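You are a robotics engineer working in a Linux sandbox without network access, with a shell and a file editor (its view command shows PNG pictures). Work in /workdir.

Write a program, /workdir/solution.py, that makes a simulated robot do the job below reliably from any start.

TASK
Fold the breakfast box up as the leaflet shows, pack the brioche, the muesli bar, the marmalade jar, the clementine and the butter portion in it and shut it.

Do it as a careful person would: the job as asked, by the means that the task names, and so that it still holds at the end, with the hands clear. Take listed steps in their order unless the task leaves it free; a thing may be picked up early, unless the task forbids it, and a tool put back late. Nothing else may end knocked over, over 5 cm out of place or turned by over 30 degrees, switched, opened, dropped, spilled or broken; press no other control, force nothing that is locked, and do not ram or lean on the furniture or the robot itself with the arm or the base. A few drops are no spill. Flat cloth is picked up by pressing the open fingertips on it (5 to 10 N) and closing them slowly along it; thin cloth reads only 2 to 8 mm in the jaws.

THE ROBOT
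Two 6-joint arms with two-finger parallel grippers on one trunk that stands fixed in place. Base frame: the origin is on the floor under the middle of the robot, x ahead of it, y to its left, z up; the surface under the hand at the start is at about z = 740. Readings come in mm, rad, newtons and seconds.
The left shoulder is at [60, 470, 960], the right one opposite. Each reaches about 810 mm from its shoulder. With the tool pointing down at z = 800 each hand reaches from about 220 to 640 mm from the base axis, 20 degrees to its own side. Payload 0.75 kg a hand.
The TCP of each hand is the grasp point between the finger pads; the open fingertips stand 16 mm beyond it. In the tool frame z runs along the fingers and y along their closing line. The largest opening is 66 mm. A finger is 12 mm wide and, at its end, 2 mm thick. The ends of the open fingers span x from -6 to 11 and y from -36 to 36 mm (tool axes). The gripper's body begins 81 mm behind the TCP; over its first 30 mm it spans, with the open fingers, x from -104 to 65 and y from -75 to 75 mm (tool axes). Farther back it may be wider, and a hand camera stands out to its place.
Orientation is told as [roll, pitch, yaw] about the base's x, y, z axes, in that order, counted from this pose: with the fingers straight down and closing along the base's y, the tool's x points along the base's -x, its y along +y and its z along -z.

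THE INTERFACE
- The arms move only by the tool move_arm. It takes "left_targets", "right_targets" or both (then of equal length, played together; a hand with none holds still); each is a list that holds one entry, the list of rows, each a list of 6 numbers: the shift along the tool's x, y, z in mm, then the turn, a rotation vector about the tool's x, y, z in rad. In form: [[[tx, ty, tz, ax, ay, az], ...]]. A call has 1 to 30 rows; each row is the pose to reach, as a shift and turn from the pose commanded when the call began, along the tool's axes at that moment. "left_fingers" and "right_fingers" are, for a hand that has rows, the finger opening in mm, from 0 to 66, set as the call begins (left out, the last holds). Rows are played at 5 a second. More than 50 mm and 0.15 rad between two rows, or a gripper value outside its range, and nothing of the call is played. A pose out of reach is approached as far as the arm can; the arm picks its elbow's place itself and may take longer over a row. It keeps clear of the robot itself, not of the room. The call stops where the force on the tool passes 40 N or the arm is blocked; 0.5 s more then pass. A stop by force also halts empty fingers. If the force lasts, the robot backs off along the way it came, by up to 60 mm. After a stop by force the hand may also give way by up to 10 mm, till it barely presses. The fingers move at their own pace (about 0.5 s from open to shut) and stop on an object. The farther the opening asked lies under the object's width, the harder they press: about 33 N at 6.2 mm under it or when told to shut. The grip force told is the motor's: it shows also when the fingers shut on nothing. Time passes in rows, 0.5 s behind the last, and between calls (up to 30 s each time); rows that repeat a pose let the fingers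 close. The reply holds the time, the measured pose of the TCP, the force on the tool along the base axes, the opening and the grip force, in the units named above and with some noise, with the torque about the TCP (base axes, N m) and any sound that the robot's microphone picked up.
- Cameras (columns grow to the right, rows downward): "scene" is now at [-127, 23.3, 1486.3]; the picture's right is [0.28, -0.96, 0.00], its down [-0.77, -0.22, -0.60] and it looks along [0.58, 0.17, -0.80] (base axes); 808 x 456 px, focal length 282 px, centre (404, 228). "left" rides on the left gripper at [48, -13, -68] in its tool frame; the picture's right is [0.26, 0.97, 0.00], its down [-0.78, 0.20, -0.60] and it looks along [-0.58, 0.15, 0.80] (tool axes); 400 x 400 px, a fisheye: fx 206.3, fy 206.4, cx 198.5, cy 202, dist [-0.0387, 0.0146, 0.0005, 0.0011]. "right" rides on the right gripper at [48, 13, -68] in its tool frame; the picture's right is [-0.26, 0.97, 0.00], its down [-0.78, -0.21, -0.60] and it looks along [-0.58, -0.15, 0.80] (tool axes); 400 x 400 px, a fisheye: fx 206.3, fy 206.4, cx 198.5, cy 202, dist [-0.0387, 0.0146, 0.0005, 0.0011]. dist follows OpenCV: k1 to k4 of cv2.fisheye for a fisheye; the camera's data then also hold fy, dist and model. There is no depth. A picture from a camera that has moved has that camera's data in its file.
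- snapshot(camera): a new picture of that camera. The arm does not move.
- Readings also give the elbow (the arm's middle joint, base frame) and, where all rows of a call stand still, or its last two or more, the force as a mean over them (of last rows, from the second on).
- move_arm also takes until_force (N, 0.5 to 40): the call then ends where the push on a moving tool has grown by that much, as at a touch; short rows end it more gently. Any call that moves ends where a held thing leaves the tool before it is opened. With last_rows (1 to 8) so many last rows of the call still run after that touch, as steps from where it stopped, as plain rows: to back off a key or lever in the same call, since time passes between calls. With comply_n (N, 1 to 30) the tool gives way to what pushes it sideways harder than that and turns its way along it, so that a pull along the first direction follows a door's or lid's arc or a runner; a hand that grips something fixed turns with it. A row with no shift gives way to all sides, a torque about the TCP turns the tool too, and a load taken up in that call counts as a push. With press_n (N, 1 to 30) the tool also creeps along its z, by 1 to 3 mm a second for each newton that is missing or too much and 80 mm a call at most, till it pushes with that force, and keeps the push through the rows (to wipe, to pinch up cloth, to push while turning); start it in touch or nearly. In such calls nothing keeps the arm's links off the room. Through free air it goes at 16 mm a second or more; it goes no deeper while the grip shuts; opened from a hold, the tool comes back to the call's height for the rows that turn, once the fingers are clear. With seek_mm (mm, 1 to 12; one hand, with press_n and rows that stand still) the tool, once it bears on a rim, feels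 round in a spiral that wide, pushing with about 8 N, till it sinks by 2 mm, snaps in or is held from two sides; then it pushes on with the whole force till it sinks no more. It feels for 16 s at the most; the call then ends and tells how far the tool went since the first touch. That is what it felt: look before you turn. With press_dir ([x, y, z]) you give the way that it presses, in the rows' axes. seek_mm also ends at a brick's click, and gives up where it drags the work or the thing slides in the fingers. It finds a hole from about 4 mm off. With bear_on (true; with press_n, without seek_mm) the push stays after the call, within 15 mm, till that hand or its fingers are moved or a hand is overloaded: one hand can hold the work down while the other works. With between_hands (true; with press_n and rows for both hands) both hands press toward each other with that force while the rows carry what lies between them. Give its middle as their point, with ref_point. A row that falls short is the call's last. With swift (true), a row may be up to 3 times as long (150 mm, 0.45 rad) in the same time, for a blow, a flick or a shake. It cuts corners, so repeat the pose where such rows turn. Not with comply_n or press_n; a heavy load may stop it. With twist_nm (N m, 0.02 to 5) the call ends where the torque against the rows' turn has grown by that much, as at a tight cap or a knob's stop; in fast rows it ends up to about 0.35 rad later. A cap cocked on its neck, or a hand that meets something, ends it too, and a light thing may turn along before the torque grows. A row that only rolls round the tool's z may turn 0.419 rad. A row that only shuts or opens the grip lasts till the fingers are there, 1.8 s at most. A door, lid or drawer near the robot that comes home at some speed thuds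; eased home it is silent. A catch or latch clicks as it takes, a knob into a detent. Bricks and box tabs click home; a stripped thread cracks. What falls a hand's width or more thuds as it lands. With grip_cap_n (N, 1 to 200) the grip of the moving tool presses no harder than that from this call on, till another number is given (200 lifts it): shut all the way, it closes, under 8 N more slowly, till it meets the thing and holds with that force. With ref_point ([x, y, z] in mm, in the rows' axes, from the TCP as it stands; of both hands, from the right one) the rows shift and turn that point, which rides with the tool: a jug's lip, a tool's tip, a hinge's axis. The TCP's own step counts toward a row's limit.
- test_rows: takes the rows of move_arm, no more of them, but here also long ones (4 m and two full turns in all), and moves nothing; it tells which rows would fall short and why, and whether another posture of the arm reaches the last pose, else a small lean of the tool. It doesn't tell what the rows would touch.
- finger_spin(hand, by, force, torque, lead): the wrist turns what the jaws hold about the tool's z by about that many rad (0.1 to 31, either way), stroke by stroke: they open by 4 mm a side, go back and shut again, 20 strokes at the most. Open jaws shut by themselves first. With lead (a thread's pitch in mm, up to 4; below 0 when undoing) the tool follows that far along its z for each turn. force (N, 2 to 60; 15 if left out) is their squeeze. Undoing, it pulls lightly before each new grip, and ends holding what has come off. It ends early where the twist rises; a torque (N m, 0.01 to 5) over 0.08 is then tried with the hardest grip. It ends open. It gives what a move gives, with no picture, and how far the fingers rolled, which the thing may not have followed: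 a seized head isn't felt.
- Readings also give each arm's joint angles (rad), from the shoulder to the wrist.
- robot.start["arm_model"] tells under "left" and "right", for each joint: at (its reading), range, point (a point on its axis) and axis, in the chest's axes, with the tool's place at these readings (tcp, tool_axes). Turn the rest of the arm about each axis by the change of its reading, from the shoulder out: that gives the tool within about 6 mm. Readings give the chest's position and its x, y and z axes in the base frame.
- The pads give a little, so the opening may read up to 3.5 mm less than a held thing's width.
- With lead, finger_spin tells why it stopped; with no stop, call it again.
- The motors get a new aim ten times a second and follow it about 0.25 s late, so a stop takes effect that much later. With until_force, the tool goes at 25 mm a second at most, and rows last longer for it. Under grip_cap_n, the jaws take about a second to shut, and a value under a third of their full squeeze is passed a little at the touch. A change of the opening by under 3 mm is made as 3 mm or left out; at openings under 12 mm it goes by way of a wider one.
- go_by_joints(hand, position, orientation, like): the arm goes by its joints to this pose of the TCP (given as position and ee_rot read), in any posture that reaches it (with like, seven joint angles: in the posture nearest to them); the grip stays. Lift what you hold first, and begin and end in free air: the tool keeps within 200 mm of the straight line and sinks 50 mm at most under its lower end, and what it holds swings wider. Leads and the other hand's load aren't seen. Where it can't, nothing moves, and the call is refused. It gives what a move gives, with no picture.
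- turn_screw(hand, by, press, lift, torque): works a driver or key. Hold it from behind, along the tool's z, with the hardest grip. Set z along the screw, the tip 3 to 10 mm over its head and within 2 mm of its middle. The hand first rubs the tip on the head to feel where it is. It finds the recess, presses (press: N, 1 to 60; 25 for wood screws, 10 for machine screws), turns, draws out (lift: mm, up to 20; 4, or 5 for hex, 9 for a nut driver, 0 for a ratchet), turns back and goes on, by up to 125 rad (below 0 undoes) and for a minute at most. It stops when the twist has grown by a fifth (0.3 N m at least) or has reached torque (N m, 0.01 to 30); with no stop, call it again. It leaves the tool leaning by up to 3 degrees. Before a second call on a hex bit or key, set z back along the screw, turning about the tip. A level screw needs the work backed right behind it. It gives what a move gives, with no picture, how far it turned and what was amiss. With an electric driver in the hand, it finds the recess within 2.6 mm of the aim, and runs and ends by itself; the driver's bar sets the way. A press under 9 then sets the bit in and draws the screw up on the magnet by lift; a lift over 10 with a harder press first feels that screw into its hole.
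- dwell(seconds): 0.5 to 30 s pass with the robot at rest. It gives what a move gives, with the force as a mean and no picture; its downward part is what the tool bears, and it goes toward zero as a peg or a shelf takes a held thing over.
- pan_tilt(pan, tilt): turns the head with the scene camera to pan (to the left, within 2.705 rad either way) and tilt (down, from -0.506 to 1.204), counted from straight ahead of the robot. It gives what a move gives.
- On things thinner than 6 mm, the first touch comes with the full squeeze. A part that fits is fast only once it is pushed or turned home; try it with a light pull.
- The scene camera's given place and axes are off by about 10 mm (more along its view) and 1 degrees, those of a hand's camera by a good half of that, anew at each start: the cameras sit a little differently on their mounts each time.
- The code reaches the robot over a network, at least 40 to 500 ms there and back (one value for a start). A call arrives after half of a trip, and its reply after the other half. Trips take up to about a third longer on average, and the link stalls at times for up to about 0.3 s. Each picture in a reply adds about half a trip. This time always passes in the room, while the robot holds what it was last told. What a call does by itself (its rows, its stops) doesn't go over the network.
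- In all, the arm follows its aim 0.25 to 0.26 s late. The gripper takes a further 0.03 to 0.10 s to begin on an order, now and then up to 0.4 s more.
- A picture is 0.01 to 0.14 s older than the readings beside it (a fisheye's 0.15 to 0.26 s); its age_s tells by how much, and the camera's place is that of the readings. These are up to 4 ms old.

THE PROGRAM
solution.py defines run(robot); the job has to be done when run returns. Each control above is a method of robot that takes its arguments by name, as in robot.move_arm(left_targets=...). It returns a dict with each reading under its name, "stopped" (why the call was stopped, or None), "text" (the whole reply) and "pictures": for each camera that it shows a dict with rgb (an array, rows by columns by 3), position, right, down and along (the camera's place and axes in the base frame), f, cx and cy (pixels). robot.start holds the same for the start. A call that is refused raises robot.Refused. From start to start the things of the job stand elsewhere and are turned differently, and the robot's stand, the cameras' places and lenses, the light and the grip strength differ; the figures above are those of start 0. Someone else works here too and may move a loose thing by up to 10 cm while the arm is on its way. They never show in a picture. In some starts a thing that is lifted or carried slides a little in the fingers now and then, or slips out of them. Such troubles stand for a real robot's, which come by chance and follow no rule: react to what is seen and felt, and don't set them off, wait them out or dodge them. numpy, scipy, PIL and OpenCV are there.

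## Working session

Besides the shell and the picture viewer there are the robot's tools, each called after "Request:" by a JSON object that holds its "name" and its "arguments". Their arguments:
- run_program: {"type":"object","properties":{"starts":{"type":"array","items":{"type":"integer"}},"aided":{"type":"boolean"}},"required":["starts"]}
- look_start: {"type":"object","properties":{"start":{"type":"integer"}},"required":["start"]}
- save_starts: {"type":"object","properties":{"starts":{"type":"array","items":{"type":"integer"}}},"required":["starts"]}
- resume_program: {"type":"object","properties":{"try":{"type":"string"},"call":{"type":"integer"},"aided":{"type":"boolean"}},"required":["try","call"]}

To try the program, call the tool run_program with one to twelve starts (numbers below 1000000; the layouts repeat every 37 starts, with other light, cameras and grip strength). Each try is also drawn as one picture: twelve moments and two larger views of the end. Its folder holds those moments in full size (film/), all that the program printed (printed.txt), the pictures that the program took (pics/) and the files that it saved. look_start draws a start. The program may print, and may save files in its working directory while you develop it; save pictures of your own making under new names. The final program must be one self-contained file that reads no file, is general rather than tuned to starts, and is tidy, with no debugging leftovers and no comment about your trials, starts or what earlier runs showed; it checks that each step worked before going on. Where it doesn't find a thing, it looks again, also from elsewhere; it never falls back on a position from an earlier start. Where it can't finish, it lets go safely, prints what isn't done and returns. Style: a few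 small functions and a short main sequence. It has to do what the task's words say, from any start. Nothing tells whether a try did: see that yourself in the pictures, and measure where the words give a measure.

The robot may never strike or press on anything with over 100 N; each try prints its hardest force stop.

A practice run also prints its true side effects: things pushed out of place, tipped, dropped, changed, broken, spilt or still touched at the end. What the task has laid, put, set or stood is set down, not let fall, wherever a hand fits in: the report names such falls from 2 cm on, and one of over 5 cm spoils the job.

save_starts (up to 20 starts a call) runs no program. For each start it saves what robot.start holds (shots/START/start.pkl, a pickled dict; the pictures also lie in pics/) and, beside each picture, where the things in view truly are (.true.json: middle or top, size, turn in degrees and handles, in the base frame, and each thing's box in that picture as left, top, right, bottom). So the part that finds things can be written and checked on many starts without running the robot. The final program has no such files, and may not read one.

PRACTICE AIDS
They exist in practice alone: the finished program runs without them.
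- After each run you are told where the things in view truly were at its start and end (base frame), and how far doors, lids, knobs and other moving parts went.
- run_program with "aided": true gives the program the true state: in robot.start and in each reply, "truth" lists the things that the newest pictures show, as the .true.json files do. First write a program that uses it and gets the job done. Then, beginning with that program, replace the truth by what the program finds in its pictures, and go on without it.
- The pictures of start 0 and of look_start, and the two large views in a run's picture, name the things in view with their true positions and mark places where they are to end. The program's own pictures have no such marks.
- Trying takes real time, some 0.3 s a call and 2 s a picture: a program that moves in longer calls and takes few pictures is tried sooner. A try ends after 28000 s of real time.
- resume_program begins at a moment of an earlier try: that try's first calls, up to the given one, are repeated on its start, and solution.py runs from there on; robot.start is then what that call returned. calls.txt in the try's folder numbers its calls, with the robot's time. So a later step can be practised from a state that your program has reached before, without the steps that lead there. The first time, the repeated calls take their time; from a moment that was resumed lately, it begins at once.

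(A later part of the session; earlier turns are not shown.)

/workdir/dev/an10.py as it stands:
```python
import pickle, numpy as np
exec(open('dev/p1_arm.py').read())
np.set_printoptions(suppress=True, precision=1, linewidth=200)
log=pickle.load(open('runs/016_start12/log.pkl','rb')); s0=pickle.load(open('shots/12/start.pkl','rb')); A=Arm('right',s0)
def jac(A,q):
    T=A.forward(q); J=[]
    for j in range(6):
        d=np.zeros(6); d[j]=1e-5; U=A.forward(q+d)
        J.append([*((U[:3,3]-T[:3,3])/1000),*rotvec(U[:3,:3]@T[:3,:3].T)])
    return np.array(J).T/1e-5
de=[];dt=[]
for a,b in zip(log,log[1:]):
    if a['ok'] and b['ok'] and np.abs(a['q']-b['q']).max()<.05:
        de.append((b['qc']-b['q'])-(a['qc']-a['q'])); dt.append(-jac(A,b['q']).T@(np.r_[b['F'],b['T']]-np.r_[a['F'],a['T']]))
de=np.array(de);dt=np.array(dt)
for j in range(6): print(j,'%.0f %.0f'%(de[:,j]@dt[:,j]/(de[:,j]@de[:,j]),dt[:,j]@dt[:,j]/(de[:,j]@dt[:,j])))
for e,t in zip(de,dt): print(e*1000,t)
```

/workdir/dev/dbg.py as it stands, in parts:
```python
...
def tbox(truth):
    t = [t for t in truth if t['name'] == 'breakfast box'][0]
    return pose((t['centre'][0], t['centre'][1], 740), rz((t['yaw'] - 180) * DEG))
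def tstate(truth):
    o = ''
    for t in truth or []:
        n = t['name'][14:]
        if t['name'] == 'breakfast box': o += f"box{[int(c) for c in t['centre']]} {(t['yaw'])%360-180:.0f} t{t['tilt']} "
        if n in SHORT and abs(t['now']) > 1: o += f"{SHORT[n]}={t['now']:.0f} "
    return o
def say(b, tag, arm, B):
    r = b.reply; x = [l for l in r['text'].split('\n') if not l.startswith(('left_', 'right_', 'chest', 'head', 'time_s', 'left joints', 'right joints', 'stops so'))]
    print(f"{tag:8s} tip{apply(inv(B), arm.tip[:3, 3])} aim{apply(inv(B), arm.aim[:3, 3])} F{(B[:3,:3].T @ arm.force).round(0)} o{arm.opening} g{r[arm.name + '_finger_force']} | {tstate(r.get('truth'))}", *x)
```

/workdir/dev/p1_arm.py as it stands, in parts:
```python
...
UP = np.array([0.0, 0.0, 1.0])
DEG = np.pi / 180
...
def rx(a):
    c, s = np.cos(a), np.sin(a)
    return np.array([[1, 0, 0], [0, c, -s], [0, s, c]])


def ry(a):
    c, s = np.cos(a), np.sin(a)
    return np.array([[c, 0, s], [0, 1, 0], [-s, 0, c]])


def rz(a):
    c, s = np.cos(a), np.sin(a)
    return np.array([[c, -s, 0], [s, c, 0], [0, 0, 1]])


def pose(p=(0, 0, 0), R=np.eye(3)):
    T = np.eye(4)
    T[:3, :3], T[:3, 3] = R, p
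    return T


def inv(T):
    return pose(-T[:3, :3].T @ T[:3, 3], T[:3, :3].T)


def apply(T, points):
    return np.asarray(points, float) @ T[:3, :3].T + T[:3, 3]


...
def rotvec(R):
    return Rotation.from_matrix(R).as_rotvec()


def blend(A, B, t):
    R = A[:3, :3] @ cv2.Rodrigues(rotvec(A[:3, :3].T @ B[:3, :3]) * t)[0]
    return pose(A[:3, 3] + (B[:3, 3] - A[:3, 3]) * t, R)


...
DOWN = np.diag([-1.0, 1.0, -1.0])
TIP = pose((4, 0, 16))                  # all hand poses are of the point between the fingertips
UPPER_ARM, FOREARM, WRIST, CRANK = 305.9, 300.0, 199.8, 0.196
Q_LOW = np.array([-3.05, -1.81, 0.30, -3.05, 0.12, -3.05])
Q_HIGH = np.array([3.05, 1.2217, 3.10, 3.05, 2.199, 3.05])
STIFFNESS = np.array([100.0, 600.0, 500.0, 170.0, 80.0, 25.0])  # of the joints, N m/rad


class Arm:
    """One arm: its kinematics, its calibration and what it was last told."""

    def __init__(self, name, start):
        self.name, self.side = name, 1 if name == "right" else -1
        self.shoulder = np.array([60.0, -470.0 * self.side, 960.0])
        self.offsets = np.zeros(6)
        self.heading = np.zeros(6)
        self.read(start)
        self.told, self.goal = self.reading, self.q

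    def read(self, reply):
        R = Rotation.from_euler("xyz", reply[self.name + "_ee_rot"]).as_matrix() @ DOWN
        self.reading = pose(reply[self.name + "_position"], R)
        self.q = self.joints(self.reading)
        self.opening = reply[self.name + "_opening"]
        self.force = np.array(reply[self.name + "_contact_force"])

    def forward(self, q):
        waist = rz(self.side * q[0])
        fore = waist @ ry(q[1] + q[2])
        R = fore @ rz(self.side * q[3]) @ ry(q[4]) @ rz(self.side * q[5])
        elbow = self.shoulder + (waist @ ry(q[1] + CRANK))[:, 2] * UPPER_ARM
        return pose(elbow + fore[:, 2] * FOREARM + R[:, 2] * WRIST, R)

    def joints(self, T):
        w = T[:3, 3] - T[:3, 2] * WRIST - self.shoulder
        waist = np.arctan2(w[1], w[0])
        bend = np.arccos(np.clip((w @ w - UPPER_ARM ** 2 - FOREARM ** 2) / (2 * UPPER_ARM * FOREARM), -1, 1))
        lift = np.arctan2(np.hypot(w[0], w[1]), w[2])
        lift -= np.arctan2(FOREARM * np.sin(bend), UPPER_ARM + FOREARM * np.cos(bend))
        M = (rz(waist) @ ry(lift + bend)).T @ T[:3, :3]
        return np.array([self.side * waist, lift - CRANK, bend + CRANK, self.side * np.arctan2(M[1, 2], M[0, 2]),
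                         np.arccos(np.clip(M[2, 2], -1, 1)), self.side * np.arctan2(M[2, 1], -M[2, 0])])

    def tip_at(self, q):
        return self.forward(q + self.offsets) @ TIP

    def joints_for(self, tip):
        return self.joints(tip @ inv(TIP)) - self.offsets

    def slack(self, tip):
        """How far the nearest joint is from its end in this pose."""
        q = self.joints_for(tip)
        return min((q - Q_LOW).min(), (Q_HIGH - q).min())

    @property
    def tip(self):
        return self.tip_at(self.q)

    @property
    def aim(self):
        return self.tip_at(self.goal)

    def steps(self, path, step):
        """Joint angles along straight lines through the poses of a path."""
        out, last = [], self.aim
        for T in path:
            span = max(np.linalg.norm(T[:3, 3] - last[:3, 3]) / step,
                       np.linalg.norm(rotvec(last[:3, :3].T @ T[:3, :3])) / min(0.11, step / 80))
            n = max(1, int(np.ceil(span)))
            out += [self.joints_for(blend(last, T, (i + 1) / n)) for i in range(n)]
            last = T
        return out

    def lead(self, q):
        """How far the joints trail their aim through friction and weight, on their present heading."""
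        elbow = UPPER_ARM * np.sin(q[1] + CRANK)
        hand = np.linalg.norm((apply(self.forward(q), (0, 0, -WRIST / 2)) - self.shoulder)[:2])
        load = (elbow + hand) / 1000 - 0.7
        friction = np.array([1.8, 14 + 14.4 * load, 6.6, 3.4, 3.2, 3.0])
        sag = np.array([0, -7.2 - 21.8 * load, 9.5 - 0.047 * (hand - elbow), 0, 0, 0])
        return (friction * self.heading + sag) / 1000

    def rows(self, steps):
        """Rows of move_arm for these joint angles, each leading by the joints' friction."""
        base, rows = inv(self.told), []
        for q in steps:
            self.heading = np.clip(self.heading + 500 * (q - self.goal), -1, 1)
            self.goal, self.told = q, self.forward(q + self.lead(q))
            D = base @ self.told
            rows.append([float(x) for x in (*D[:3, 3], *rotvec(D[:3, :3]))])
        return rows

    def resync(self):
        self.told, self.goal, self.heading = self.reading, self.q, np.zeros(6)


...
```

```bash
cd /workdir && cat >> dev/an10.py <<'E'
print('-----')
for x in log[:36]:
    if x['ok']: print(x['d'],'e',(x['qc']-x['q'])*1000,'lead',x['lead'][[1,2,4]]*1000,'q',(x['q']-log[0]['q'])[[1,2,4]]*1000,x['F'],x['T'],-jac(A,x['q']).T@np.r_[x['F'],x['T']])
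E
python dev/an10.py | sed -n '/-----/,$p'
```

```text
-----
(0, 0, -4) e [ -4.6  30.9  -4.9   7.8 -24.9  -8.5] lead [ 8.2  6.9 -3.2] q [0. 0. 0.] [-10.9   2.2  38.7] [0.05, 0.64, 0.01] [ 0.   9.7  0.2  0.1 -2.9  0. ]
(-4, 0, -4) e [-11.3  24.8  11.5   0.1 -31.  -12.9] lead [ 8.2  9.  -3.2] q [-0.9  1.1 -2.2] [-6.6  3.5 33.3] [0.1, 0.57, -0.1] [-0.6  8.8  1.3 -0.3 -2.1 -0.1]
(-8, 0, -4) e [-13.8   4.7  10.9  -7.2 -14.8  -4.8] lead [-13.9   9.1  -3.2] q [-10.   17.1 -26.7] [ 2.   3.6 12.5] [0.05, 0.35, -0.01] [-1.3  4.   2.1 -0.4 -0.1 -0. ]
(0, 0, -4) e [ -5.9  30.2 -14.6   1.3 -20.3  -3.8] lead [ 8.2 -4.3  3.2] q [ 0.7 -1.5  1.7] [-19.3   5.8  32.8] [0.09, 0.23, -0.04] [-0.5  6.4 -4.4 -0.2 -4.3 -0. ]
(0, 8, -4) e [ 15.3  12.1   3.5  10.  -26.7   1.1] lead [-8.   9.  -2.2] q [-0.3 -0.  -0.6] [-9.3 -0.6 24. ] [0.04, 0.54, 0.08] [ 0.7  5.5 -1.   0.4 -2.4  0.1]
(0, 16, -4) e [ 37.4   4.7   7.5  16.6 -27.9   2.5] lead [-14.2   9.   -3.2] q [-1.6  1.6 -3.4] [-6.8 -6.6 17.9] [0.0, 0.46, 0.01] [ 2.6  4.3 -0.1  0.9 -1.6  0. ]
(0, 24, -4) e [ 59.    5.    7.9  24.6 -22.9   7.3] lead [-14.1   9.   -3.2] q [ -4.   6. -11.] [ -5.6 -10.4  15.4] [-0.07, 0.41, 0.04] [ 3.7  3.9  0.4  1.3 -1.1  0. ]
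(0, 0, -4) e [ -9.2  29.8 -13.7   1.  -20.8 -26.1] lead [ 8.2 -4.3  3.2] q [ 1.1 -2.4  2.3] [-18.7   5.6  31.9] [-0.06, 0.24, -0.15] [-0.4  6.2 -4.2 -0.2 -4.2 -0.2]
(0, 0, -4) e [ -7.3  27.3   1.7  -4.3 -33.9   5.2] lead [ 8.2  6.5 -3.2] q [ 3.6 -6.9  9. ] [-11.1   4.6  34.6] [0.13, 0.68, 0.04] [-0.8  8.2 -0.8 -0.2 -3.2  0. ]
(0, 0, 0) e [-8.6 -3.7 -2.  -2.4 -9.9 -0.7] lead [-14.2   7.7   3.2] q [-0.1 -1.7  3.2] [-1.4  3.7  6.6] [0.06, 0.42, 0.0] [-1.1  1.3 -0.4 -0.3 -0.9 -0. ]
(0, 0, 4) e [ -0.8 -13.4  -1.6   0.1   3.5  -3. ] lead [-14.1   8.2   3.2] q [-2.4 -1.4  1.8] [ 2.9 -0.1 -3.4] [0.06, 0.19, -0.08] [-0.1 -0.7  0.6 -0.1  0.4 -0.1]
(0, 0, 8) e [ -0.5 -15.   -1.6  -0.8  12.2  -1.9] lead [-14.    8.1   3.2] q [-12.7  -1.4   5.2] [ 1.1 -0.4 -3.7] [-0.02, -0.19, -0.02] [ 0.1 -0.8  0.1 -0.   0.4 -0. ]
(0, 0, -4) e [  5.5  29.1  -5.6   4.8 -25.8  -2.6] lead [ 6.7  2.3 -3.2] q [ 298.  -618.3  317.7] [-17.1   3.2  25.5] [0.07, 0.57, -0.01] [-0.2  7.8 -1.7 -0.1 -4.1 -0. ]
(4, 0, -4) e [  6.6  30.6 -20.7   7.3 -29.9  -2.9] lead [ 6.7 -7.8  3.2] q [ 306.4 -634.1  338.9] [-27.3   3.8  28.2] [0.05, 0.36, 0.01] [ 0.2  7.2 -4.8  0.1 -6.   0. ]
(0, 0, -4) e [  7.9  24.    8.    4.2 -27.   -4.4] lead [ 6.7  5.5 -3.2] q [ 303.  -628.7  318.8] [-8.5 -0.5 23.5] [-0.06, 0.62, -0.01] [ 0.9  8.7  1.5  0.4 -2.3 -0. ]
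(-4, 0, -4) e [  6.2  -3.6   9.4   1.  -13.   -0.9] lead [-21.5   5.6  -3.2] q [ 292.6 -609.5  294.2] [1.1 0.  6.9] [-0.05, 0.36, -0.02] [-0.1  3.1  1.7  0.  -0.1 -0. ]
(-8, 0, -4) e [ 4.2 -4.  11.8 -2.5  1.2  2.7] lead [-21.3   5.7  -3.2] q [ 283.5 -591.5  269.5] [ 7.3 -1.2  3.5] [0.01, 0.25, 0.02] [0.  2.9 3.5 0.  1.2 0. ]
(0, 0, -4) e [  9.3  29.3 -14.7  -0.2  -7.7   4.7] lead [ 6.7 -7.7  3.2] q [ 297.8 -619.2  306. ] [-17.4   2.2  18.9] [0.01, 0.15, -0.02] [ 0.3  5.1 -2.7  0.1 -3.6 -0. ]
(0, 8, -4) e [ 25.5   6.1   5.2   2.7 -16.8   8.1] lead [-13.3   5.5  -1.7] q [ 298.1 -620.   307.1] [-3.9 -2.2 13.6] [0.0, 0.5, -0.02] [ 1.3  5.2  1.2  0.5 -1.2 -0. ]
(0, 16, -4) e [ 40.3  -4.3  10.2   8.  -20.6   8.5] lead [-21.6   5.6  -3.2] q [ 297.8 -619.8  306.7] [-2.2 -4.4  9.2] [0.0, 0.39, -0.02] [ 2.2  3.6  1.1  0.7 -0.7 -0. ]
(0, 24, -4) e [ 45.8  -4.3  11.1  12.2 -13.1   8.2] lead [-21.5   5.6  -3.2] q [ 295.7 -616.3  297. ] [ 0.1 -6.8  7.2] [-0.09, 0.42, 0.02] [ 3.1  3.2  1.7  1.1 -0.2  0. ]
(0, 0, -4) e [ -7.1  27.2 -10.5  -4.8  -6.4  -2.9] lead [ 6.7 -7.7  3.2] q [ 299.8 -623.4  304.6] [-15.8   3.1  18.1] [-0.05, 0.05, -0.03] [-0.4  5.2 -2.2 -0.1 -3.2 -0. ]
(0, -12, -4) e [-29.6  28.5 -13.8 -12.9 -10.6  -8.3] lead [ 6.7 -7.7  3.2] q [ 303.4 -630.3  314.1] [-16.9   7.3  20.1] [-0.02, 0.11, -0.09] [-2.2  5.7 -2.5 -0.8 -3.7 -0.1]
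(0, -24, -4) e [-52.   27.8 -13.6 -19.6 -20.5 -12.6] lead [ 6.7 -7.8  3.2] q [ 309.7 -642.3  330.1] [-21.2  10.8  23.6] [0.03, 0.25, -0.1] [-3.5  6.2 -3.7 -1.2 -4.8 -0.1]
(0, 0, -4) e [ 4.2 -3.8  7.6 -8.7 -9.4 10.3] lead [-21.7   5.5  -3.2] q [ 302.5 -628.3  301.3] [1.4 0.4 6.7] [0.04, 0.31, -0.01] [-0.3  3.1  1.8 -0.1 -0.  -0. ]
(0, 0, 0) e [ 3.4 -7.9 -0.2 -8.  12.   8.1] lead [-21.6   5.4   3.2] q [ 297.8 -620.1  294.6] [ 3.5 -0.6 -3.1] [0.03, -0.22, -0.03] [ 0.1 -0.5  0.9 -0.1  0.9 -0. ]
(0, 0, 4) e [  3.6 -15.8   0.1  -6.7   6.6   9.4] lead [-21.6   5.4   3.2] q [ 297.2 -620.2  308.3] [ 4.2  0.3 -3.4] [0.02, -0.22, 0.0] [-0.4 -0.5  1.1 -0.2  1.   0. ]
(0, 0, 8) e [  3.5 -18.3   1.7  -6.6   7.4   9.2] lead [-21.5   5.3   3.2] q [ 291.1 -621.6  315.9] [ 6.1 -1.1 -4.5] [0.01, -0.22, -0.02] [ 0.1 -0.7  1.6 -0.   1.5 -0. ]
```

```bash
cd /workdir
python - <<'E'
s=open('dev/p1_arm.py').read()
i=s.index('class Arm:')
s=s[:i].replace("[100.0, 600.0, 500.0, 170.0, 80.0, 25.0])  #","[64.0, 265.0, 227.0, 70.0, 30.0, 10.0])     #")+'''class Arm:
    """One arm: its kinematics, its calibration and what it was last told."""

    def __init__(self, name, start):
        self.name, self.side = name, 1 if name == "right" else -1
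        self.shoulder = np.array([60.0, -470.0 * self.side, 960.0])
        self.offsets = np.zeros(6)
        self.read(start)
        self.resync()

    def read(self, reply):
        R = Rotation.from_euler("xyz", reply[self.name + "_ee_rot"]).as_matrix() @ DOWN
        self.reading = pose(reply[self.name + "_position"], R)
        self.q = self.joints(self.reading)
        self.opening = reply[self.name + "_opening"]
        self.force = np.array(reply[self.name + "_contact_force"])

    def resync(self):
        """Takes the measured pose as the commanded one, as the robot does after a stop."""
        self.told, self.goal, self.checks = self.reading, self.q, 0
        self.heading, self.strain = np.zeros(6), np.zeros(6)

    def observe(self):
        """Corrects the record of the commanded pose by where the arm came to rest in free air."""
        self.checks += 1
        self.told = blend(self.told, self.forward(self.q + self.lead(self.goal)), max(0.15, 1 / (self.checks + 0.2)))

    def forward(self, q):
        waist = rz(self.side * q[0])
        fore = waist @ ry(q[1] + q[2])
        R = fore @ rz(self.side * q[3]) @ ry(q[4]) @ rz(self.side * q[5])
        elbow = self.shoulder + (waist @ ry(q[1] + CRANK))[:, 2] * UPPER_ARM
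        return pose(elbow + fore[:, 2] * FOREARM + R[:, 2] * WRIST, R)

    def joints(self, T):
        w = T[:3, 3] - T[:3, 2] * WRIST - self.shoulder
        waist = np.arctan2(w[1], w[0])
        bend = np.arccos(np.clip((w @ w - UPPER_ARM ** 2 - FOREARM ** 2) / (2 * UPPER_ARM * FOREARM), -1, 1))
        lift = np.arctan2(np.hypot(w[0], w[1]), w[2])
        lift -= np.arctan2(FOREARM * np.sin(bend), UPPER_ARM + FOREARM * np.cos(bend))
        M = (rz(waist) @ ry(lift + bend)).T @ T[:3, :3]
        return np.array([self.side * waist, lift - CRANK, bend + CRANK, self.side * np.arctan2(M[1, 2], M[0, 2]),
                         np.arccos(np.clip(M[2, 2], -1, 1)), self.side * np.arctan2(M[2, 1], -M[2, 0])])

    def tip_at(self, q):
        return self.forward(q + self.offsets) @ TIP

    def joints_for(self, tip):
        return self.joints(tip @ inv(TIP)) - self.offsets

    def slack(self, tip):
        """How far the nearest joint is from its end in this pose."""
        q = self.joints_for(tip)
        return min((q - Q_LOW).min(), (Q_HIGH - q).min())

    @property
    def tip(self):
        return self.tip_at(self.q)

    @property
    def aim(self):
        return self.tip_at(self.goal)

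    def lead(self, q):
        """How far the joints trail their aim through friction and weight, on their present heading."""
        elbow = UPPER_ARM * np.sin(q[1] + CRANK)
        hand = np.linalg.norm((apply(self.forward(q), (0, 0, -WRIST / 2)) - self.shoulder)[:2])
        load = (elbow + hand) / 1000 - 0.7
        friction = np.array([1.8, 14 + 14.4 * load, 6.6, 3.4, 3.2, 3.0])
        sag = np.array([0, -7.2 - 21.8 * load, 9.5 - 0.047 * (hand - elbow), 0, 0, 0])
        return (friction * self.heading + sag) / 1000

    def strain_for(self, q, force):
        """How far the soft joints must be aimed beyond q for the fingertips to exert this force."""
        here = self.tip_at(q)[:3, 3]
        return np.array([(self.tip_at(q + d)[:3, 3] - here) @ force for d in np.eye(6) / 1000]) / STIFFNESS

    def steps(self, path, step):
        """Joint angles and strains along straight lines through a path of poses or (pose, force) pairs."""
        out, last, strain = [], self.aim, self.strain
        for point in path:
            T, force = point if isinstance(point, tuple) else (point, np.zeros(3))
            more = self.strain_for(self.joints_for(T), force) - strain
            span = max(np.linalg.norm(T[:3, 3] - last[:3, 3]) / step, np.abs(more).max() / 0.04,
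                       np.linalg.norm(rotvec(last[:3, :3].T @ T[:3, :3])) / min(0.1, step / 80))
            n = max(1, int(np.ceil(span)))
            out += [(self.joints_for(blend(last, T, t)), strain + more * t) for t in np.arange(1, n + 1) / n]
            last, strain = T, strain + more
        return out

    def rows(self, steps):
        """Rows of move_arm for these steps, each leading by the joints' friction."""
        base, rows = inv(self.told), []
        for q, strain in steps:
            self.heading = np.clip(self.heading + 500 * (q + strain - self.goal - self.strain), -1, 1)
            self.goal, self.strain, self.told = q, strain, self.forward(q + strain + self.lead(q))
            D = base @ self.told
            rows.append([float(x) for x in (*D[:3, 3], *rotvec(D[:3, :3]))])
        return rows


class Body:
    """The robot: both arms and the cameras."""

    def __init__(self, robot):
        self.robot, self.reply = robot, robot.start
        self.left, self.right = Arm("left", robot.start), Arm("right", robot.start)

    def take(self, reply):
        self.reply = reply
        self.left.read(reply)
        self.right.read(reply)

    def play(self, steps, fingers=None, free=False, **options):
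        """Plays lists of steps, one for each moving arm. Tells whether they ran to their end."""
        count = max(len(s) for s in steps.values())
        for first in range(0, count, 30):
            call = dict(options)
            for arm, s in steps.items():
                call[arm.name + "_targets"] = [arm.rows((s + s[-1:] * (count - len(s)))[first:first + 30])]
                if fingers is not None:
                    call[arm.name + "_fingers"] = float(fingers)
            self.take(self.robot.move_arm(**call))
            short = [arm for arm in steps if arm.name + " hand out of reach" in self.reply["text"]]
            if self.reply["stopped"] or short:
                for arm in steps:
                    arm.resync()
                return False
        if free:
            for arm in steps:
                arm.observe()
        return True

    def move(self, arm, path, step=30, fingers=None, **options):
        return self.play({arm: arm.steps(path, step)}, fingers, **options)

    def grip(self, arm, opening, force=200, rows=3):
        return self.play({arm: [(arm.goal, arm.strain)] * rows}, opening, grip_cap_n=force)

    def picture(self, camera):
        return self.robot.snapshot(camera=camera)["pictures"][camera]
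'''
open('dev/p1_arm.py','w').write(s)
E
cat > dev/e11.py <<'E'
def run(robot):
    b = Body(robot); L, R = b.left, b.right
    L.offsets = np.array([-33.8, -2.0, -6.0, 65.3, 43.7, -36.2]) / 1000; R.offsets = np.array([-6.7, -14.1, 17.2, 44.0, -31.2, -35.6]) / 1000
    B = tbox(robot.start['truth'])
    b.play({L: L.steps([pose((330, 450, 1000), DOWN)], 35), R: R.steps([pose((330, -500, 1000), DOWN)], 35)}, free=True)
    robot.pan_tilt(pan=-0.15, tilt=0.95); b.picture('scene')
    OL = rz(90 * DEG) @ ry(10 * DEG) @ DOWN
    b.move(L, [B @ pose((-25, 30, 80), OL), B @ pose((-25, 30, 15), OL)], free=True)
    H = B @ pose((-25, 30, 3), OL); b.move(L, [H, (H, -22 * UP)], step=5); say(b, 'hold', L, B)
    B = tbox(b.reply['truth']); U = B[:3, 0]
    def at(u, z, lean, roll=0): return B @ pose((u, -20, z), ry(lean * DEG) @ rx(roll * DEG) @ rz(-90 * DEG) @ DOWN) @ pose((0, -33, 0))
    def rep(tag):
        Bn = tbox(b.reply['truth']); f = apply(inv(Bn) @ R.tip, [0, 33, 0]); a = [t['now'] for t in b.reply['truth'] if t['name'].endswith('left side')]
        print(tag, f, 'ang %.1f r %.1f' % (np.degrees(np.arctan2(f[2] - 1.5, f[0] - 101.5)), np.hypot(f[2] - 1.5, f[0] - 101.5)), a, (B[:3, :3].T @ R.force).round(0), b.reply['stopped'] or '')
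        return a[0]
    for name, press, roll in (('press', 15, 0), ('roll', 6, 20)):
        B = tbox(b.reply['truth']); U = B[:3, 0]
        b.move(R, [at(164, 70, 4), at(164, 10, 4)], free=True); b.move(R, [at(164, 0, 4), (at(164, 0, 4), -press * UP)], step=4); rep(name)
        b.move(R, [(at(159, 0, 4), -press * UP - (press * .8 + 6) * U)], step=4); rep('in')
        b.move(R, [(at(159.5, 0, 4), -10 * U)], step=4); rep('ease')
        for a in (4, 4.1, 8, 12, 16, 20, 25, 30, 40, 50, 60, 75, 90, 105, 120):
            r = 58 + a / 10; c, s = np.cos(a * DEG), np.sin(a * DEG); N = max(0, 10 - a / 5); T = min(5, a * .3)
            b.move(R, [(at(101.5 + (58 if a < 35 else 45) * c, (58 if a < 35 else 45) * s, min(4 + a / 2, 12, (80 - a) * .7), roll if a > 4 else 0), (-N * c - T * s) * U + (-N * s + T * c) * UP)], step=4)
            if rep(a) < 1 and a > 10: break
        else:
            b.picture('right')
            for u in (100, 110, 125):
                b.move(R, [at(u, 35, -10)], step=6); rep('back')
            b.move(R, [at(140, 35, 0), at(145, 90, 0)], step=10); rep('up')
            for k in (2, 10, 30): b.take(robot.dwell(seconds=k)); rep('wait')
            return
E
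cat dev/p1_arm.py dev/dbg.py dev/e11.py > solution.py
```

```text
(no output)
```

Request:
{"name": "run_program", "arguments": {"starts": [12], "aided": true}}

```text
start 12: the program ran to its end; ended at 39 s after 21 calls; force stops 1, the hardest at 40 N; side effects: bb box left side is still touched; picture: runs/017_start12/film.png
truly, at the start (base frame, mm): breakfast box middle [323.0, -70.0, 741.0], turned -174.0 degrees; brioche middle [386.0, 334.0, 757.0], turned -118.0 degrees; breakfast box inside top [323.0, -72.0, 743.0], turned -174.0 degrees; muesli bar middle [596.0, 299.0, 749.0], turned 87.0 degrees; marmalade jar middle [608.0, 126.0, 760.0], turned 90.0 degrees; clementine middle [518.0, 130.0, 759.0], turned 10.0 degrees; butter portion middle [489.0, 202.0, 748.0], turned 21.0 degrees; breakfast box back wall middle [337.0, -195.0, 741.0], turned to -0.0 degrees (shut 90.0, open 0.0); breakfast box left side middle [453.0, -56.0, 741.0], turned to 0.0 degrees (shut 90.0, open 0.0); breakfast box front wall middle [309.0, 55.0, 741.0], turned to -0.0 degrees (shut 90.0, open 0.0); breakfast box right side middle [193.0, -85.0, 741.0], turned to 0.0 degrees (shut 90.0, open 0.0); breakfast box left back ear middle [466.0, -178.0, 741.0], turned to 0.0 degrees (shut 90.0, open 0.0); breakfast box wall top middle [305.0, 87.0, 741.0], turned to -0.0 degrees (shut 90.0, open 0.0); breakfast box left front ear middle [439.0, 66.0, 741.0], turned to -0.0 degrees (shut 90.0, open 0.0); breakfast box right back ear middle [206.0, -207.0, 741.0], turned to 0.0 degrees (shut 90.0, open 0.0); breakfast box right front ear middle [180.0, 37.0, 741.0], turned to -0.0 degrees (shut 90.0, open 0.0)
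truly, at the end (base frame, mm): breakfast box middle [259.0, -67.0, 742.0], turned -170.0 degrees; brioche middle [386.0, 334.0, 757.0], turned -118.0 degrees; breakfast box inside top [259.0, -69.0, 743.0], turned -170.0 degrees; muesli bar middle [596.0, 299.0, 749.0], turned 87.0 degrees; marmalade jar middle [608.0, 126.0, 760.0], turned 90.0 degrees; clementine middle [518.0, 130.0, 759.0], turned 10.0 degrees; butter portion middle [489.0, 202.0, 748.0], turned 21.0 degrees; breakfast box left side middle [388.0, -44.0, 742.0], turned to 0.2 degrees (shut 90.0, open 0.0); breakfast box left back ear middle [409.0, -165.0, 742.0], turned to 0.1 degrees (shut 90.0, open 0.0); breakfast box front wall middle [237.0, 57.0, 742.0], turned to 0.0 degrees (shut 90.0, open 0.0); breakfast box wall top middle [231.0, 88.0, 742.0], turned to -0.0 degrees (shut 90.0, open 0.0); breakfast box left front ear middle [366.0, 76.0, 742.0], turned to 0.1 degrees (shut 90.0, open 0.0); breakfast box back wall middle [281.0, -191.0, 742.0], turned to -0.0 degrees (shut 90.0, open 0.0); breakfast box inner wall middle [226.0, 120.0, 742.0], turned to 0.0 degrees (shut 90.0, open 0.0); breakfast box right side middle [130.0, -90.0, 742.0], turned to 0.0 degrees (shut 90.0, open 0.0); breakfast box right front ear middle [109.0, 30.0, 741.0], turned to -0.0 degrees (shut 90.0, open 0.0)
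truly, parts that move: breakfast box back wall turns from 90 (shut) to 0 (open) degrees: -0 at the start, -0 to -0 on the way, -0 at the end; breakfast box left side turns from 90 (shut) to 0 (open) degrees: 0 at the start, 0 to 0.5 on the way, 0.2 at the end; breakfast box front wall turns from 90 (shut) to 0 (open) degrees: -0 at the start, -0 to -0 on the way, 0 at the end; breakfast box right side turns from 90 (shut) to 0 (open) degrees: 0 at the start, 0 to 0 on the way, 0 at the end; breakfast box left back ear turns from 90 (shut) to 0 (open) degrees: 0 at the start, 0 to 0.1 on the way, 0.1 at the end; breakfast box wall top turns from 90 (shut) to 0 (open) degrees: -0 at the start, -0 to -0 on the way, -0 at the end; breakfast box left front ear turns from 90 (shut) to 0 (open) degrees: -0 at the start, -0 to 0.1 on the way, 0.1 at the end; breakfast box right back ear turns from 90 (shut) to 0 (open) degrees: 0 at the start, 0 to 0 on the way, 0 at the end
hold     tip[-23.7  31.5   4. ] aim[-25.  30.   3.] F[  4. -12.  30.] o65.9 g0.0 | box[323, -71, 741] 6 t0 
press [165.6 -17.3   2.3] ang 0.8 r 64.2 [0.0] [ 4.  5. 24.] 
in [160.8 -18.5   3.1] ang 1.5 r 59.3 [0.0] [-0. -1.  1.] stopped in row 3 (left hand): the force on the tool passed its limit at 40 N (the readings are from after the stop); the commanded pose is now the measured one
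ease [161.7 -18.3   2.8] ang 1.2 r 60.2 [0.0] [ 8. -1. 12.] 
4 [161.4 -15.7   2.7] ang 1.2 r 60.0 [-0.0] [-7. -8.  3.] 
4.1 [160.9 -15.2   2.8] ang 1.2 r 59.4 [-0.0] [-8. -8.  3.] 
8 [160.4 -15.    7.4] ang 5.7 r 59.2 [0.5] [-9. -8.  2.] 
12 [160.3 -12.9  13.6] ang 11.7 r 60.0 [0.5] [-10.  -9.   1.] 
roll [165.4 -20.3   2.3] ang 0.7 r 63.9 [0.5] [-9. -8. 17.] 
in [160.5 -18.7   2.8] ang 1.2 r 59.0 [-0.0] [12.  2.  8.] 
ease [160.2 -18.2   2.6] ang 1.1 r 58.7 [0.0] [ 3.  0. -2.] 
4 [160.4 -17.7   2.8] ang 1.3 r 58.9 [-0.0] [-5. -6.  6.] 
4.1 [160.8 -18.9   4.8] ang 3.2 r 59.4 [-0.0] [9. 4. 1.] 
8 [160.6 -17.9   5.1] ang 3.5 r 59.2 [-0.0] [-7. -7.  5.] 
12 [160.9 -16.6   7.6] ang 5.9 r 59.7 [0.2] [-7. -4.  1.]
```

```bash
cd /workdir && python - <<'E'
s=open('dev/e11.py').read()
s=s.replace("(H, -22 * UP)","(H, -13 * UP)").replace("(('press', 15, 0), ('roll', 6, 20))","(('press', 12, 0), ('roll', 6, 20))").replace("(press * .8 + 6)","(press * .8 + 3)").replace("-10 * U)","-7 * U - 3 * UP)").replace("N = max(0, 10 - a / 5)","N = max(0, 7 - a / 7)")
open('dev/e11.py','w').write(s)
E
cat dev/p1_arm.py dev/dbg.py dev/e11.py > solution.py
```

```text
(no output)
```

Request:
{"name": "run_program", "arguments": {"starts": [12], "aided": true}}

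```text
start 12: the program ran to its end; ended at 107 s after 41 calls; force stops 0; side effects: bb box is still touched; picture: runs/018_start12/film.png
truly, at the start (base frame, mm): breakfast box middle [323.0, -70.0, 741.0], turned -174.0 degrees; brioche middle [386.0, 334.0, 757.0], turned -118.0 degrees; breakfast box inside top [323.0, -72.0, 743.0], turned -174.0 degrees; muesli bar middle [596.0, 299.0, 749.0], turned 87.0 degrees; marmalade jar middle [608.0, 126.0, 760.0], turned 90.0 degrees; clementine middle [518.0, 130.0, 759.0], turned 10.0 degrees; butter portion middle [489.0, 202.0, 748.0], turned 21.0 degrees; breakfast box back wall middle [337.0, -195.0, 741.0], turned to -0.0 degrees (shut 90.0, open 0.0); breakfast box left side middle [453.0, -56.0, 741.0], turned to 0.0 degrees (shut 90.0, open 0.0); breakfast box front wall middle [309.0, 55.0, 741.0], turned to -0.0 degrees (shut 90.0, open 0.0); breakfast box right side middle [193.0, -85.0, 741.0], turned to 0.0 degrees (shut 90.0, open 0.0); breakfast box left back ear middle [466.0, -178.0, 741.0], turned to 0.0 degrees (shut 90.0, open 0.0); breakfast box wall top middle [305.0, 87.0, 741.0], turned to -0.0 degrees (shut 90.0, open 0.0); breakfast box left front ear middle [439.0, 66.0, 741.0], turned to -0.0 degrees (shut 90.0, open 0.0); breakfast box right back ear middle [206.0, -207.0, 741.0], turned to 0.0 degrees (shut 90.0, open 0.0); breakfast box right front ear middle [180.0, 37.0, 741.0], turned to -0.0 degrees (shut 90.0, open 0.0)
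truly, at the end (base frame, mm): breakfast box middle [311.0, -75.0, 741.0], turned -177.0 degrees; brioche middle [386.0, 334.0, 757.0], turned -118.0 degrees; breakfast box inside top [311.0, -77.0, 743.0], turned -177.0 degrees; muesli bar middle [596.0, 299.0, 749.0], turned 87.0 degrees; marmalade jar middle [608.0, 126.0, 760.0], turned 90.0 degrees; clementine middle [518.0, 130.0, 759.0], turned 10.0 degrees; butter portion middle [489.0, 202.0, 748.0], turned 21.0 degrees; breakfast box left side middle [426.0, -69.0, 767.0], turned to 62.8 degrees (shut 90.0, open 0.0); breakfast box front wall middle [305.0, 50.0, 742.0], turned to 0.0 degrees (shut 90.0, open 0.0); breakfast box right side middle [181.0, -82.0, 742.0], turned to 0.0 degrees (shut 90.0, open 0.0); breakfast box wall top middle [303.0, 83.0, 742.0], turned to -0.0 degrees (shut 90.0, open 0.0); breakfast box left back ear middle [432.0, -191.0, 767.0], turned to 0.0 degrees (shut 90.0, open 0.0); breakfast box right front ear middle [174.0, 40.0, 742.0], turned to 0.0 degrees (shut 90.0, open 0.0); breakfast box inner wall middle [301.0, 115.0, 742.0], turned to -0.0 degrees (shut 90.0, open 0.0); breakfast box left front ear middle [419.0, 54.0, 767.0], turned to 0.0 degrees (shut 90.0, open 0.0); breakfast box back wall middle [318.0, -201.0, 741.0], turned to 0.0 degrees (shut 90.0, open 0.0)
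truly, parts that move: breakfast box back wall turns from 90 (shut) to 0 (open) degrees: -0 at the start, -0 to -0 on the way, 0 at the end; breakfast box left side turns from 90 (shut) to 0 (open) degrees: 0 at the start, 0 to 115.4 on the way, 62.8 at the end; breakfast box front wall turns from 90 (shut) to 0 (open) degrees: -0 at the start, -0 to -0 on the way, 0 at the end; breakfast box right side turns from 90 (shut) to 0 (open) degrees: 0 at the start, 0 to 0 on the way, 0 at the end; breakfast box left back ear turns from 90 (shut) to 0 (open) degrees: 0 at the start, 0 to 0 on the way, 0 at the end; breakfast box wall top turns from 90 (shut) to 0 (open) degrees: -0 at the start, -0 to -0 on the way, -0 at the end; breakfast box left front ear turns from 90 (shut) to 0 (open) degrees: -0 at the start, -0 to -0 on the way, 0 at the end; breakfast box right back ear turns from 90 (shut) to 0 (open) degrees: 0 at the start, 0 to 0 on the way, 0 at the end
hold     tip[-24.9  31.5   3.9] aim[-25.  30.   3.] F[ 1. -2. 23.] o65.9 g0.1 | box[323, -72, 741] 6 t0 
press [163.9 -16.9   2.6] ang 1.0 r 62.4 [0.0] [-3. -2. 20.] 
in [161.2 -19.1   2.7] ang 1.2 r 59.7 [0.0] [17.  3.  5.] 
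ease [161.4 -17.3   3.2] ang 1.6 r 59.9 [0.2] [-5. -8.  0.] 
4 [160.9 -12.3   3.1] ang 1.6 r 59.4 [-0.0] [-3. -6.  2.] 
4.1 [160.9 -12.3   3.3] ang 1.7 r 59.4 [0.1] [-2. -6.  0.] 
8 [160.9 -12.2   8.1] ang 6.3 r 59.8 [4.8] [-3. -7. -0.] 
12 [160.7 -11.8  12.1] ang 10.1 r 60.1 [8.8] [-4. -7. -0.] 
16 [149.1  -3.7  16.5] ang 17.5 r 49.9 [0.1] [-11.  -8.   1.] 
roll [166.6 -20.2   2.1] ang 0.5 r 65.1 [0.1] [-0. -0. 15.] 
in [159.9 -20.8   2.6] ang 1.1 r 58.4 [0.1] [20.  9.  0.] 
ease [160.6 -21.3   4.5] ang 2.9 r 59.2 [2.0] [ 3. -5. -2.] 
4 [160.7 -21.3   4.7] ang 3.1 r 59.3 [2.0] [ 1. -5.  2.] 
4.1 [160.2 -22.6   5.2] ang 3.6 r 58.8 [3.0] [18.  5. -5.] 
8 [160.2 -22.4   8.7] ang 7.0 r 59.2 [6.3] [ 1. -5. -0.] 
12 [159.7 -22.4  13.1] ang 11.2 r 59.4 [10.4] [ 0. -4. -0.] 
16 [158.9 -22.3  17.4] ang 15.5 r 59.6 [15.0] [ 1. -5. -1.] 
20 [157.3 -22.5  21.9] ang 20.1 r 59.4 [19.7] [16.  5. -7.] 
25 [156.5 -22.4  24.5] ang 22.7 r 59.6 [22.5] [15.  5. -7.] 
30 [153.5 -22.5  30.8] ang 29.3 r 59.7 [29.5] [15.  5. -6.] 
40 [148.  -22.8  38.5] ang 38.5 r 59.5 [38.5] [17.  4. -1.] 
50 [142.5 -23.2  44.9] ang 46.6 r 59.6 [47.1] [15.  4. -1.] 
60 [135.  -23.4  49.7] ang 55.1 r 58.7 [57.0] [12.  4. -2.] 
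75 [114.3 -19.8  46.3] ang 74.0 r 46.6 [78.1] [11.  3. -1.] 
90 [ 99.3 -19.7  46.5] ang 92.9 r 45.0 [95.6] [9. 4. 0.] 
105 [ 88.7 -20.2  43.7] ang 106.8 r 44.1 [109.7] [8. 2. 0.] 
120 [ 85.7 -18.7  40.3] ang 112.2 r 41.9 [115.4] [2. 1. 4.] 
back [ 96.9 -15.5  29.4] ang 99.4 r 28.3 [105.0] [-3. -8.  3.] 
back [104.1 -15.6  26.6] ang 84.1 r 25.2 [93.1] [-5. -9.  2.] 
back [116.  -13.2  25. ] ang 58.3 r 27.6 [81.1] [-5. -7.  2.] 
up [134.   -7.2  80.1] ang 67.5 r 85.1 [62.8] [ 2.  0. -4.] 
wait [134.   -7.2  80.2] ang 67.5 r 85.2 [62.8] [ 0.  1. -4.] 
wait [134.   -7.2  80.2] ang 67.5 r 85.2 [62.8] [-1.  1. -5.] 
wait [134.   -7.2  80.4] ang 67.6 r 85.3 [62.8] [-0.  1. -4.]
```

```bash
cd /workdir
cat >> dev/dbg.py <<'E'
def felt(a):
    e = a.joints(a.told) - a.q - a.lead(a.goal); w = 1 / np.array([3, 20, 10, 4, 4, 4])
    A = np.array([a.strain_for(a.q, f) for f in np.eye(3)]).T
    return np.linalg.lstsq(A * w[:, None], e * w, rcond=None)[0]
OFFS = {12: ([-33.8, -2.0, -6.0, 65.3, 43.7, -36.2], [-6.7, -14.1, 17.2, 44.0, -31.2, -35.6]), 26: ([11.8,12.7,-10.5,-54.2,12.2,-47.0], [-7.0,1.6,-10.9,19.2,18.9,-8.0])}
def setup(robot, n):
    b = Body(robot); b.left.offsets, b.right.offsets = np.array(OFFS[n]) / 1000
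    return b, b.left, b.right
E
cat > dev/e12.py <<'E'
def run(robot):
    b, L, R = setup(robot, 12)
    B = tbox(robot.start['truth'])
    def at(u, z, lean=0): return B @ pose((u, -60, z), ry(lean * DEG) @ rx(20 * DEG) @ rz(-90 * DEG) @ DOWN)
    def rep(tag):
        Bn = tbox(b.reply['truth']); print(tag, apply(inv(Bn), R.tip[:3, 3]), B[:3, :3].T @ felt(R), tstate(b.reply['truth']), b.reply['stopped'] or '')
    b.move(R, [at(150, 80)], fingers=0, free=True); b.move(R, [at(150, 40)], free=True); rep('start')
    def arc(a, r=45): return at(101.5 + r * np.cos(a * DEG), 1.5 + r * np.sin(a * DEG), 15)
    for top in (100, 130, 145, 160, 174):
        for a in range(70, top, 20):
            b.move(R, [arc(a)], step=6)
            if top == 130: rep(a)
        b.move(R, [arc(top)], step=6); rep(top)
        b.move(R, [arc(a) for a in range(top, 40, -10)], step=10); rep('rest')
    b.picture('right')
E
cat dev/p1_arm.py dev/dbg.py dev/e12.py > solution.py; tail -5 runs/018_start12/calls.txt | cut -c1-200
```

```text
37 60.1 s move_arm
38 62.6 s move_arm
39 65.5 s dwell
40 76.3 s dwell
41 107.2 s dwell
```

Request:
{"name": "resume_program", "arguments": {"try": "018_start12", "call": 39, "aided": true}}

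```text
start 12: the program ran to its end; ended at 120 s after 33 calls; force stops 0; side effects: bb box is still touched; picture: runs/019_start12/film.png
truly, at the start (base frame, mm): breakfast box middle [323.0, -70.0, 741.0], turned -174.0 degrees; brioche middle [386.0, 334.0, 757.0], turned -118.0 degrees; breakfast box inside top [323.0, -72.0, 743.0], turned -174.0 degrees; muesli bar middle [596.0, 299.0, 749.0], turned 87.0 degrees; marmalade jar middle [608.0, 126.0, 760.0], turned 90.0 degrees; clementine middle [518.0, 130.0, 759.0], turned 10.0 degrees; butter portion middle [489.0, 202.0, 748.0], turned 21.0 degrees; breakfast box back wall middle [337.0, -195.0, 741.0], turned to -0.0 degrees (shut 90.0, open 0.0); breakfast box left side middle [453.0, -56.0, 741.0], turned to 0.0 degrees (shut 90.0, open 0.0); breakfast box front wall middle [309.0, 55.0, 741.0], turned to -0.0 degrees (shut 90.0, open 0.0); breakfast box right side middle [193.0, -85.0, 741.0], turned to 0.0 degrees (shut 90.0, open 0.0); breakfast box left back ear middle [466.0, -178.0, 741.0], turned to 0.0 degrees (shut 90.0, open 0.0); breakfast box wall top middle [305.0, 87.0, 741.0], turned to -0.0 degrees (shut 90.0, open 0.0); breakfast box left front ear middle [439.0, 66.0, 741.0], turned to -0.0 degrees (shut 90.0, open 0.0); breakfast box right back ear middle [206.0, -207.0, 741.0], turned to 0.0 degrees (shut 90.0, open 0.0); breakfast box right front ear middle [180.0, 37.0, 741.0], turned to -0.0 degrees (shut 90.0, open 0.0)
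truly, at the end (base frame, mm): breakfast box middle [311.0, -75.0, 741.0], turned -177.0 degrees; brioche middle [386.0, 334.0, 757.0], turned -118.0 degrees; breakfast box inside top [311.0, -77.0, 743.0], turned -177.0 degrees; muesli bar middle [596.0, 299.0, 749.0], turned 87.0 degrees; marmalade jar middle [608.0, 126.0, 760.0], turned 90.0 degrees; clementine middle [518.0, 130.0, 759.0], turned 10.0 degrees; butter portion middle [489.0, 202.0, 748.0], turned 21.0 degrees; breakfast box left back ear middle [435.0, -187.0, 770.0], turned to -30.6 degrees (shut 90.0, open 0.0); breakfast box left side middle [414.0, -70.0, 771.0], turned to 87.6 degrees (shut 90.0, open 0.0); breakfast box front wall middle [305.0, 50.0, 742.0], turned to 0.0 degrees (shut 90.0, open 0.0); breakfast box right side middle [181.0, -82.0, 742.0], turned to 0.0 degrees (shut 90.0, open 0.0); breakfast box wall top middle [303.0, 83.0, 742.0], turned to -0.0 degrees (shut 90.0, open 0.0); breakfast box right front ear middle [174.0, 40.0, 742.0], turned to 0.0 degrees (shut 90.0, open 0.0); breakfast box back wall middle [318.0, -201.0, 742.0], turned to 0.0 degrees (shut 90.0, open 0.0); breakfast box inner wall middle [301.0, 115.0, 742.0], turned to -0.0 degrees (shut 90.0, open 0.0); breakfast box left front ear middle [423.0, 49.0, 770.0], turned to -31.4 degrees (shut 90.0, open 0.0)
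truly, parts that move: breakfast box back wall turns from 90 (shut) to 0 (open) degrees: -0 at the start, -0 to -0 on the way, 0 at the end; breakfast box left side turns from 90 (shut) to 0 (open) degrees: 0 at the start, 0 to 150 on the way, 87.6 at the end; breakfast box front wall turns from 90 (shut) to 0 (open) degrees: -0 at the start, -0 to -0 on the way, 0 at the end; breakfast box right side turns from 90 (shut) to 0 (open) degrees: 0 at the start, 0 to 0 on the way, 0 at the end; breakfast box left back ear turns from 90 (shut) to 0 (open) degrees: 0 at the start, -37.7 to 0 on the way, -30.6 at the end; breakfast box wall top turns from 90 (shut) to 0 (open) degrees: -0 at the start, -0 to -0 on the way, -0 at the end; breakfast box left front ear turns from 90 (shut) to 0 (open) degrees: -0 at the start, -37.8 to -0 on the way, -31.4 at the end; breakfast box right back ear turns from 90 (shut) to 0 (open) degrees: 0 at the start, 0 to 0 on the way, 0 at the end
start [150.9 -59.2  44.1] [ 0.7  0.6 -4.5] box[311, -75, 741] 3 t0 far=63  
100 [ 97.5 -59.9  47.5] [-1.2 -0.3 -2.4] box[311, -75, 741] 3 t0 far=101  
rest [130.1 -59.5  35.9] [-0.6 -0.9  2.9] box[311, -75, 741] 3 t0 far=71  
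70 [119.  -60.5  43.6] [-0.2  0.4 -1.7] box[311, -75, 741] 3 t0 far=80  
90 [103.4 -61.4  46.2] [-1.5 -0.5 -2.9] box[311, -75, 741] 3 t0 far=96  
110 [ 92.  -62.9  46.9] [-1.8  0.4 -2.9] box[311, -75, 741] 3 t0 far=108  
130 [ 80.7 -62.8  41.4] [-1.8  1.  -6. ] box[311, -75, 741] 3 t0 far=125  
rest [129.3 -57.2  35. ] [-0.1 -0.8 -2.5] box[311, -75, 741] 3 t0 far=72  
145 [ 74.1 -62.5  36.3] [-2.1  1.1 -7.1] box[311, -75, 741] 3 t0 farBE=-2 far=136 farFE=-2  
rest [132.  -58.6  33.4] [-0.6 -0.8 -2.6] box[311, -75, 741] 3 t0 farBE=-1 far=74 farFE=-1  
160 [ 74.1 -61.1  29.7] [ -2.6   1.8 -14.7] box[311, -75, 741] 3 t0 farBE=-17 far=143 farFE=-17  
rest [128.6 -57.   35.2] [-0.1 -1.1  0. ] box[311, -75, 741] 3 t0 farBE=-7 far=81 farFE=-7  
174 [ 72.5 -60.1  25.6] [ -2.    2.5 -17.9] box[311, -75, 741] 3 t0 farBE=-38 far=150 farFE=-38  
rest [130.7 -57.7  32.7] [-0.4 -1.3 -0.3] box[311, -75, 741] 3 t0 farBE=-31 far=88 farFE=-31
```

```bash
cd /workdir && cat > dev/e13.py <<'E'
def run(robot):
    b, L, R = setup(robot, 12)
    B = tbox(robot.start['truth'])
    def at(u, v, z, lean=0): return B @ pose((u, v, z), ry(lean * DEG) @ rx(15 * DEG) @ rz(-90 * DEG) @ DOWN)
    def rep(tag):
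        Bn = tbox(b.reply['truth']); print(tag, apply(inv(Bn), R.tip[:3, 3]), B[:3, :3].T @ felt(R), tstate(b.reply['truth'])[25:], b.reply['stopped'] or '')
    b.move(R, [at(150, -60, 80)], fingers=0, free=True); b.move(R, [at(160, -60, 40)], free=True); rep('start')
    def arc(a, r=45): return at(101.5 + r * np.cos(a * DEG), -60, 1.5 + r * np.sin(a * DEG), 15)
    for top, wait in ((130, 0), (130, 3), (130, 10), (130, 30), (130, 0), (130, 0)):
        b.move(R, [arc(a) for a in range(70, top + 1, 10)], step=10); rep(top)
        if wait: b.take(robot.dwell(seconds=wait)); rep('w%d' % wait)
        b.move(R, [arc(a) for a in range(top, 60, -10)] + [at(160, -60, 40, 15)], step=10); rep('rest')
    b.move(R, [at(160, -135, 40)])
    def arc(a, r=42): return at(108 - r * np.sin(a * DEG), -93.2 - r * np.cos(a * DEG), 40)
    for top, wait in ((30, 0), (60, 0), (90, 0), (120, 0), (120, 20), (140, 0)):
        b.move(R, [arc(a) for a in range(-20, top + 1, 10)], step=10); rep(top)
        if wait: b.take(robot.dwell(seconds=wait)); rep('w%d' % wait)
        b.move(R, [arc(a) for a in range(top, -41, -20)], step=15); rep('rest')
    b.move(R, [at(140, -135, 120)]); b.picture('right')
E
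cat dev/p1_arm.py dev/dbg.py dev/e13.py > solution.py
```

```text
(no output)
```

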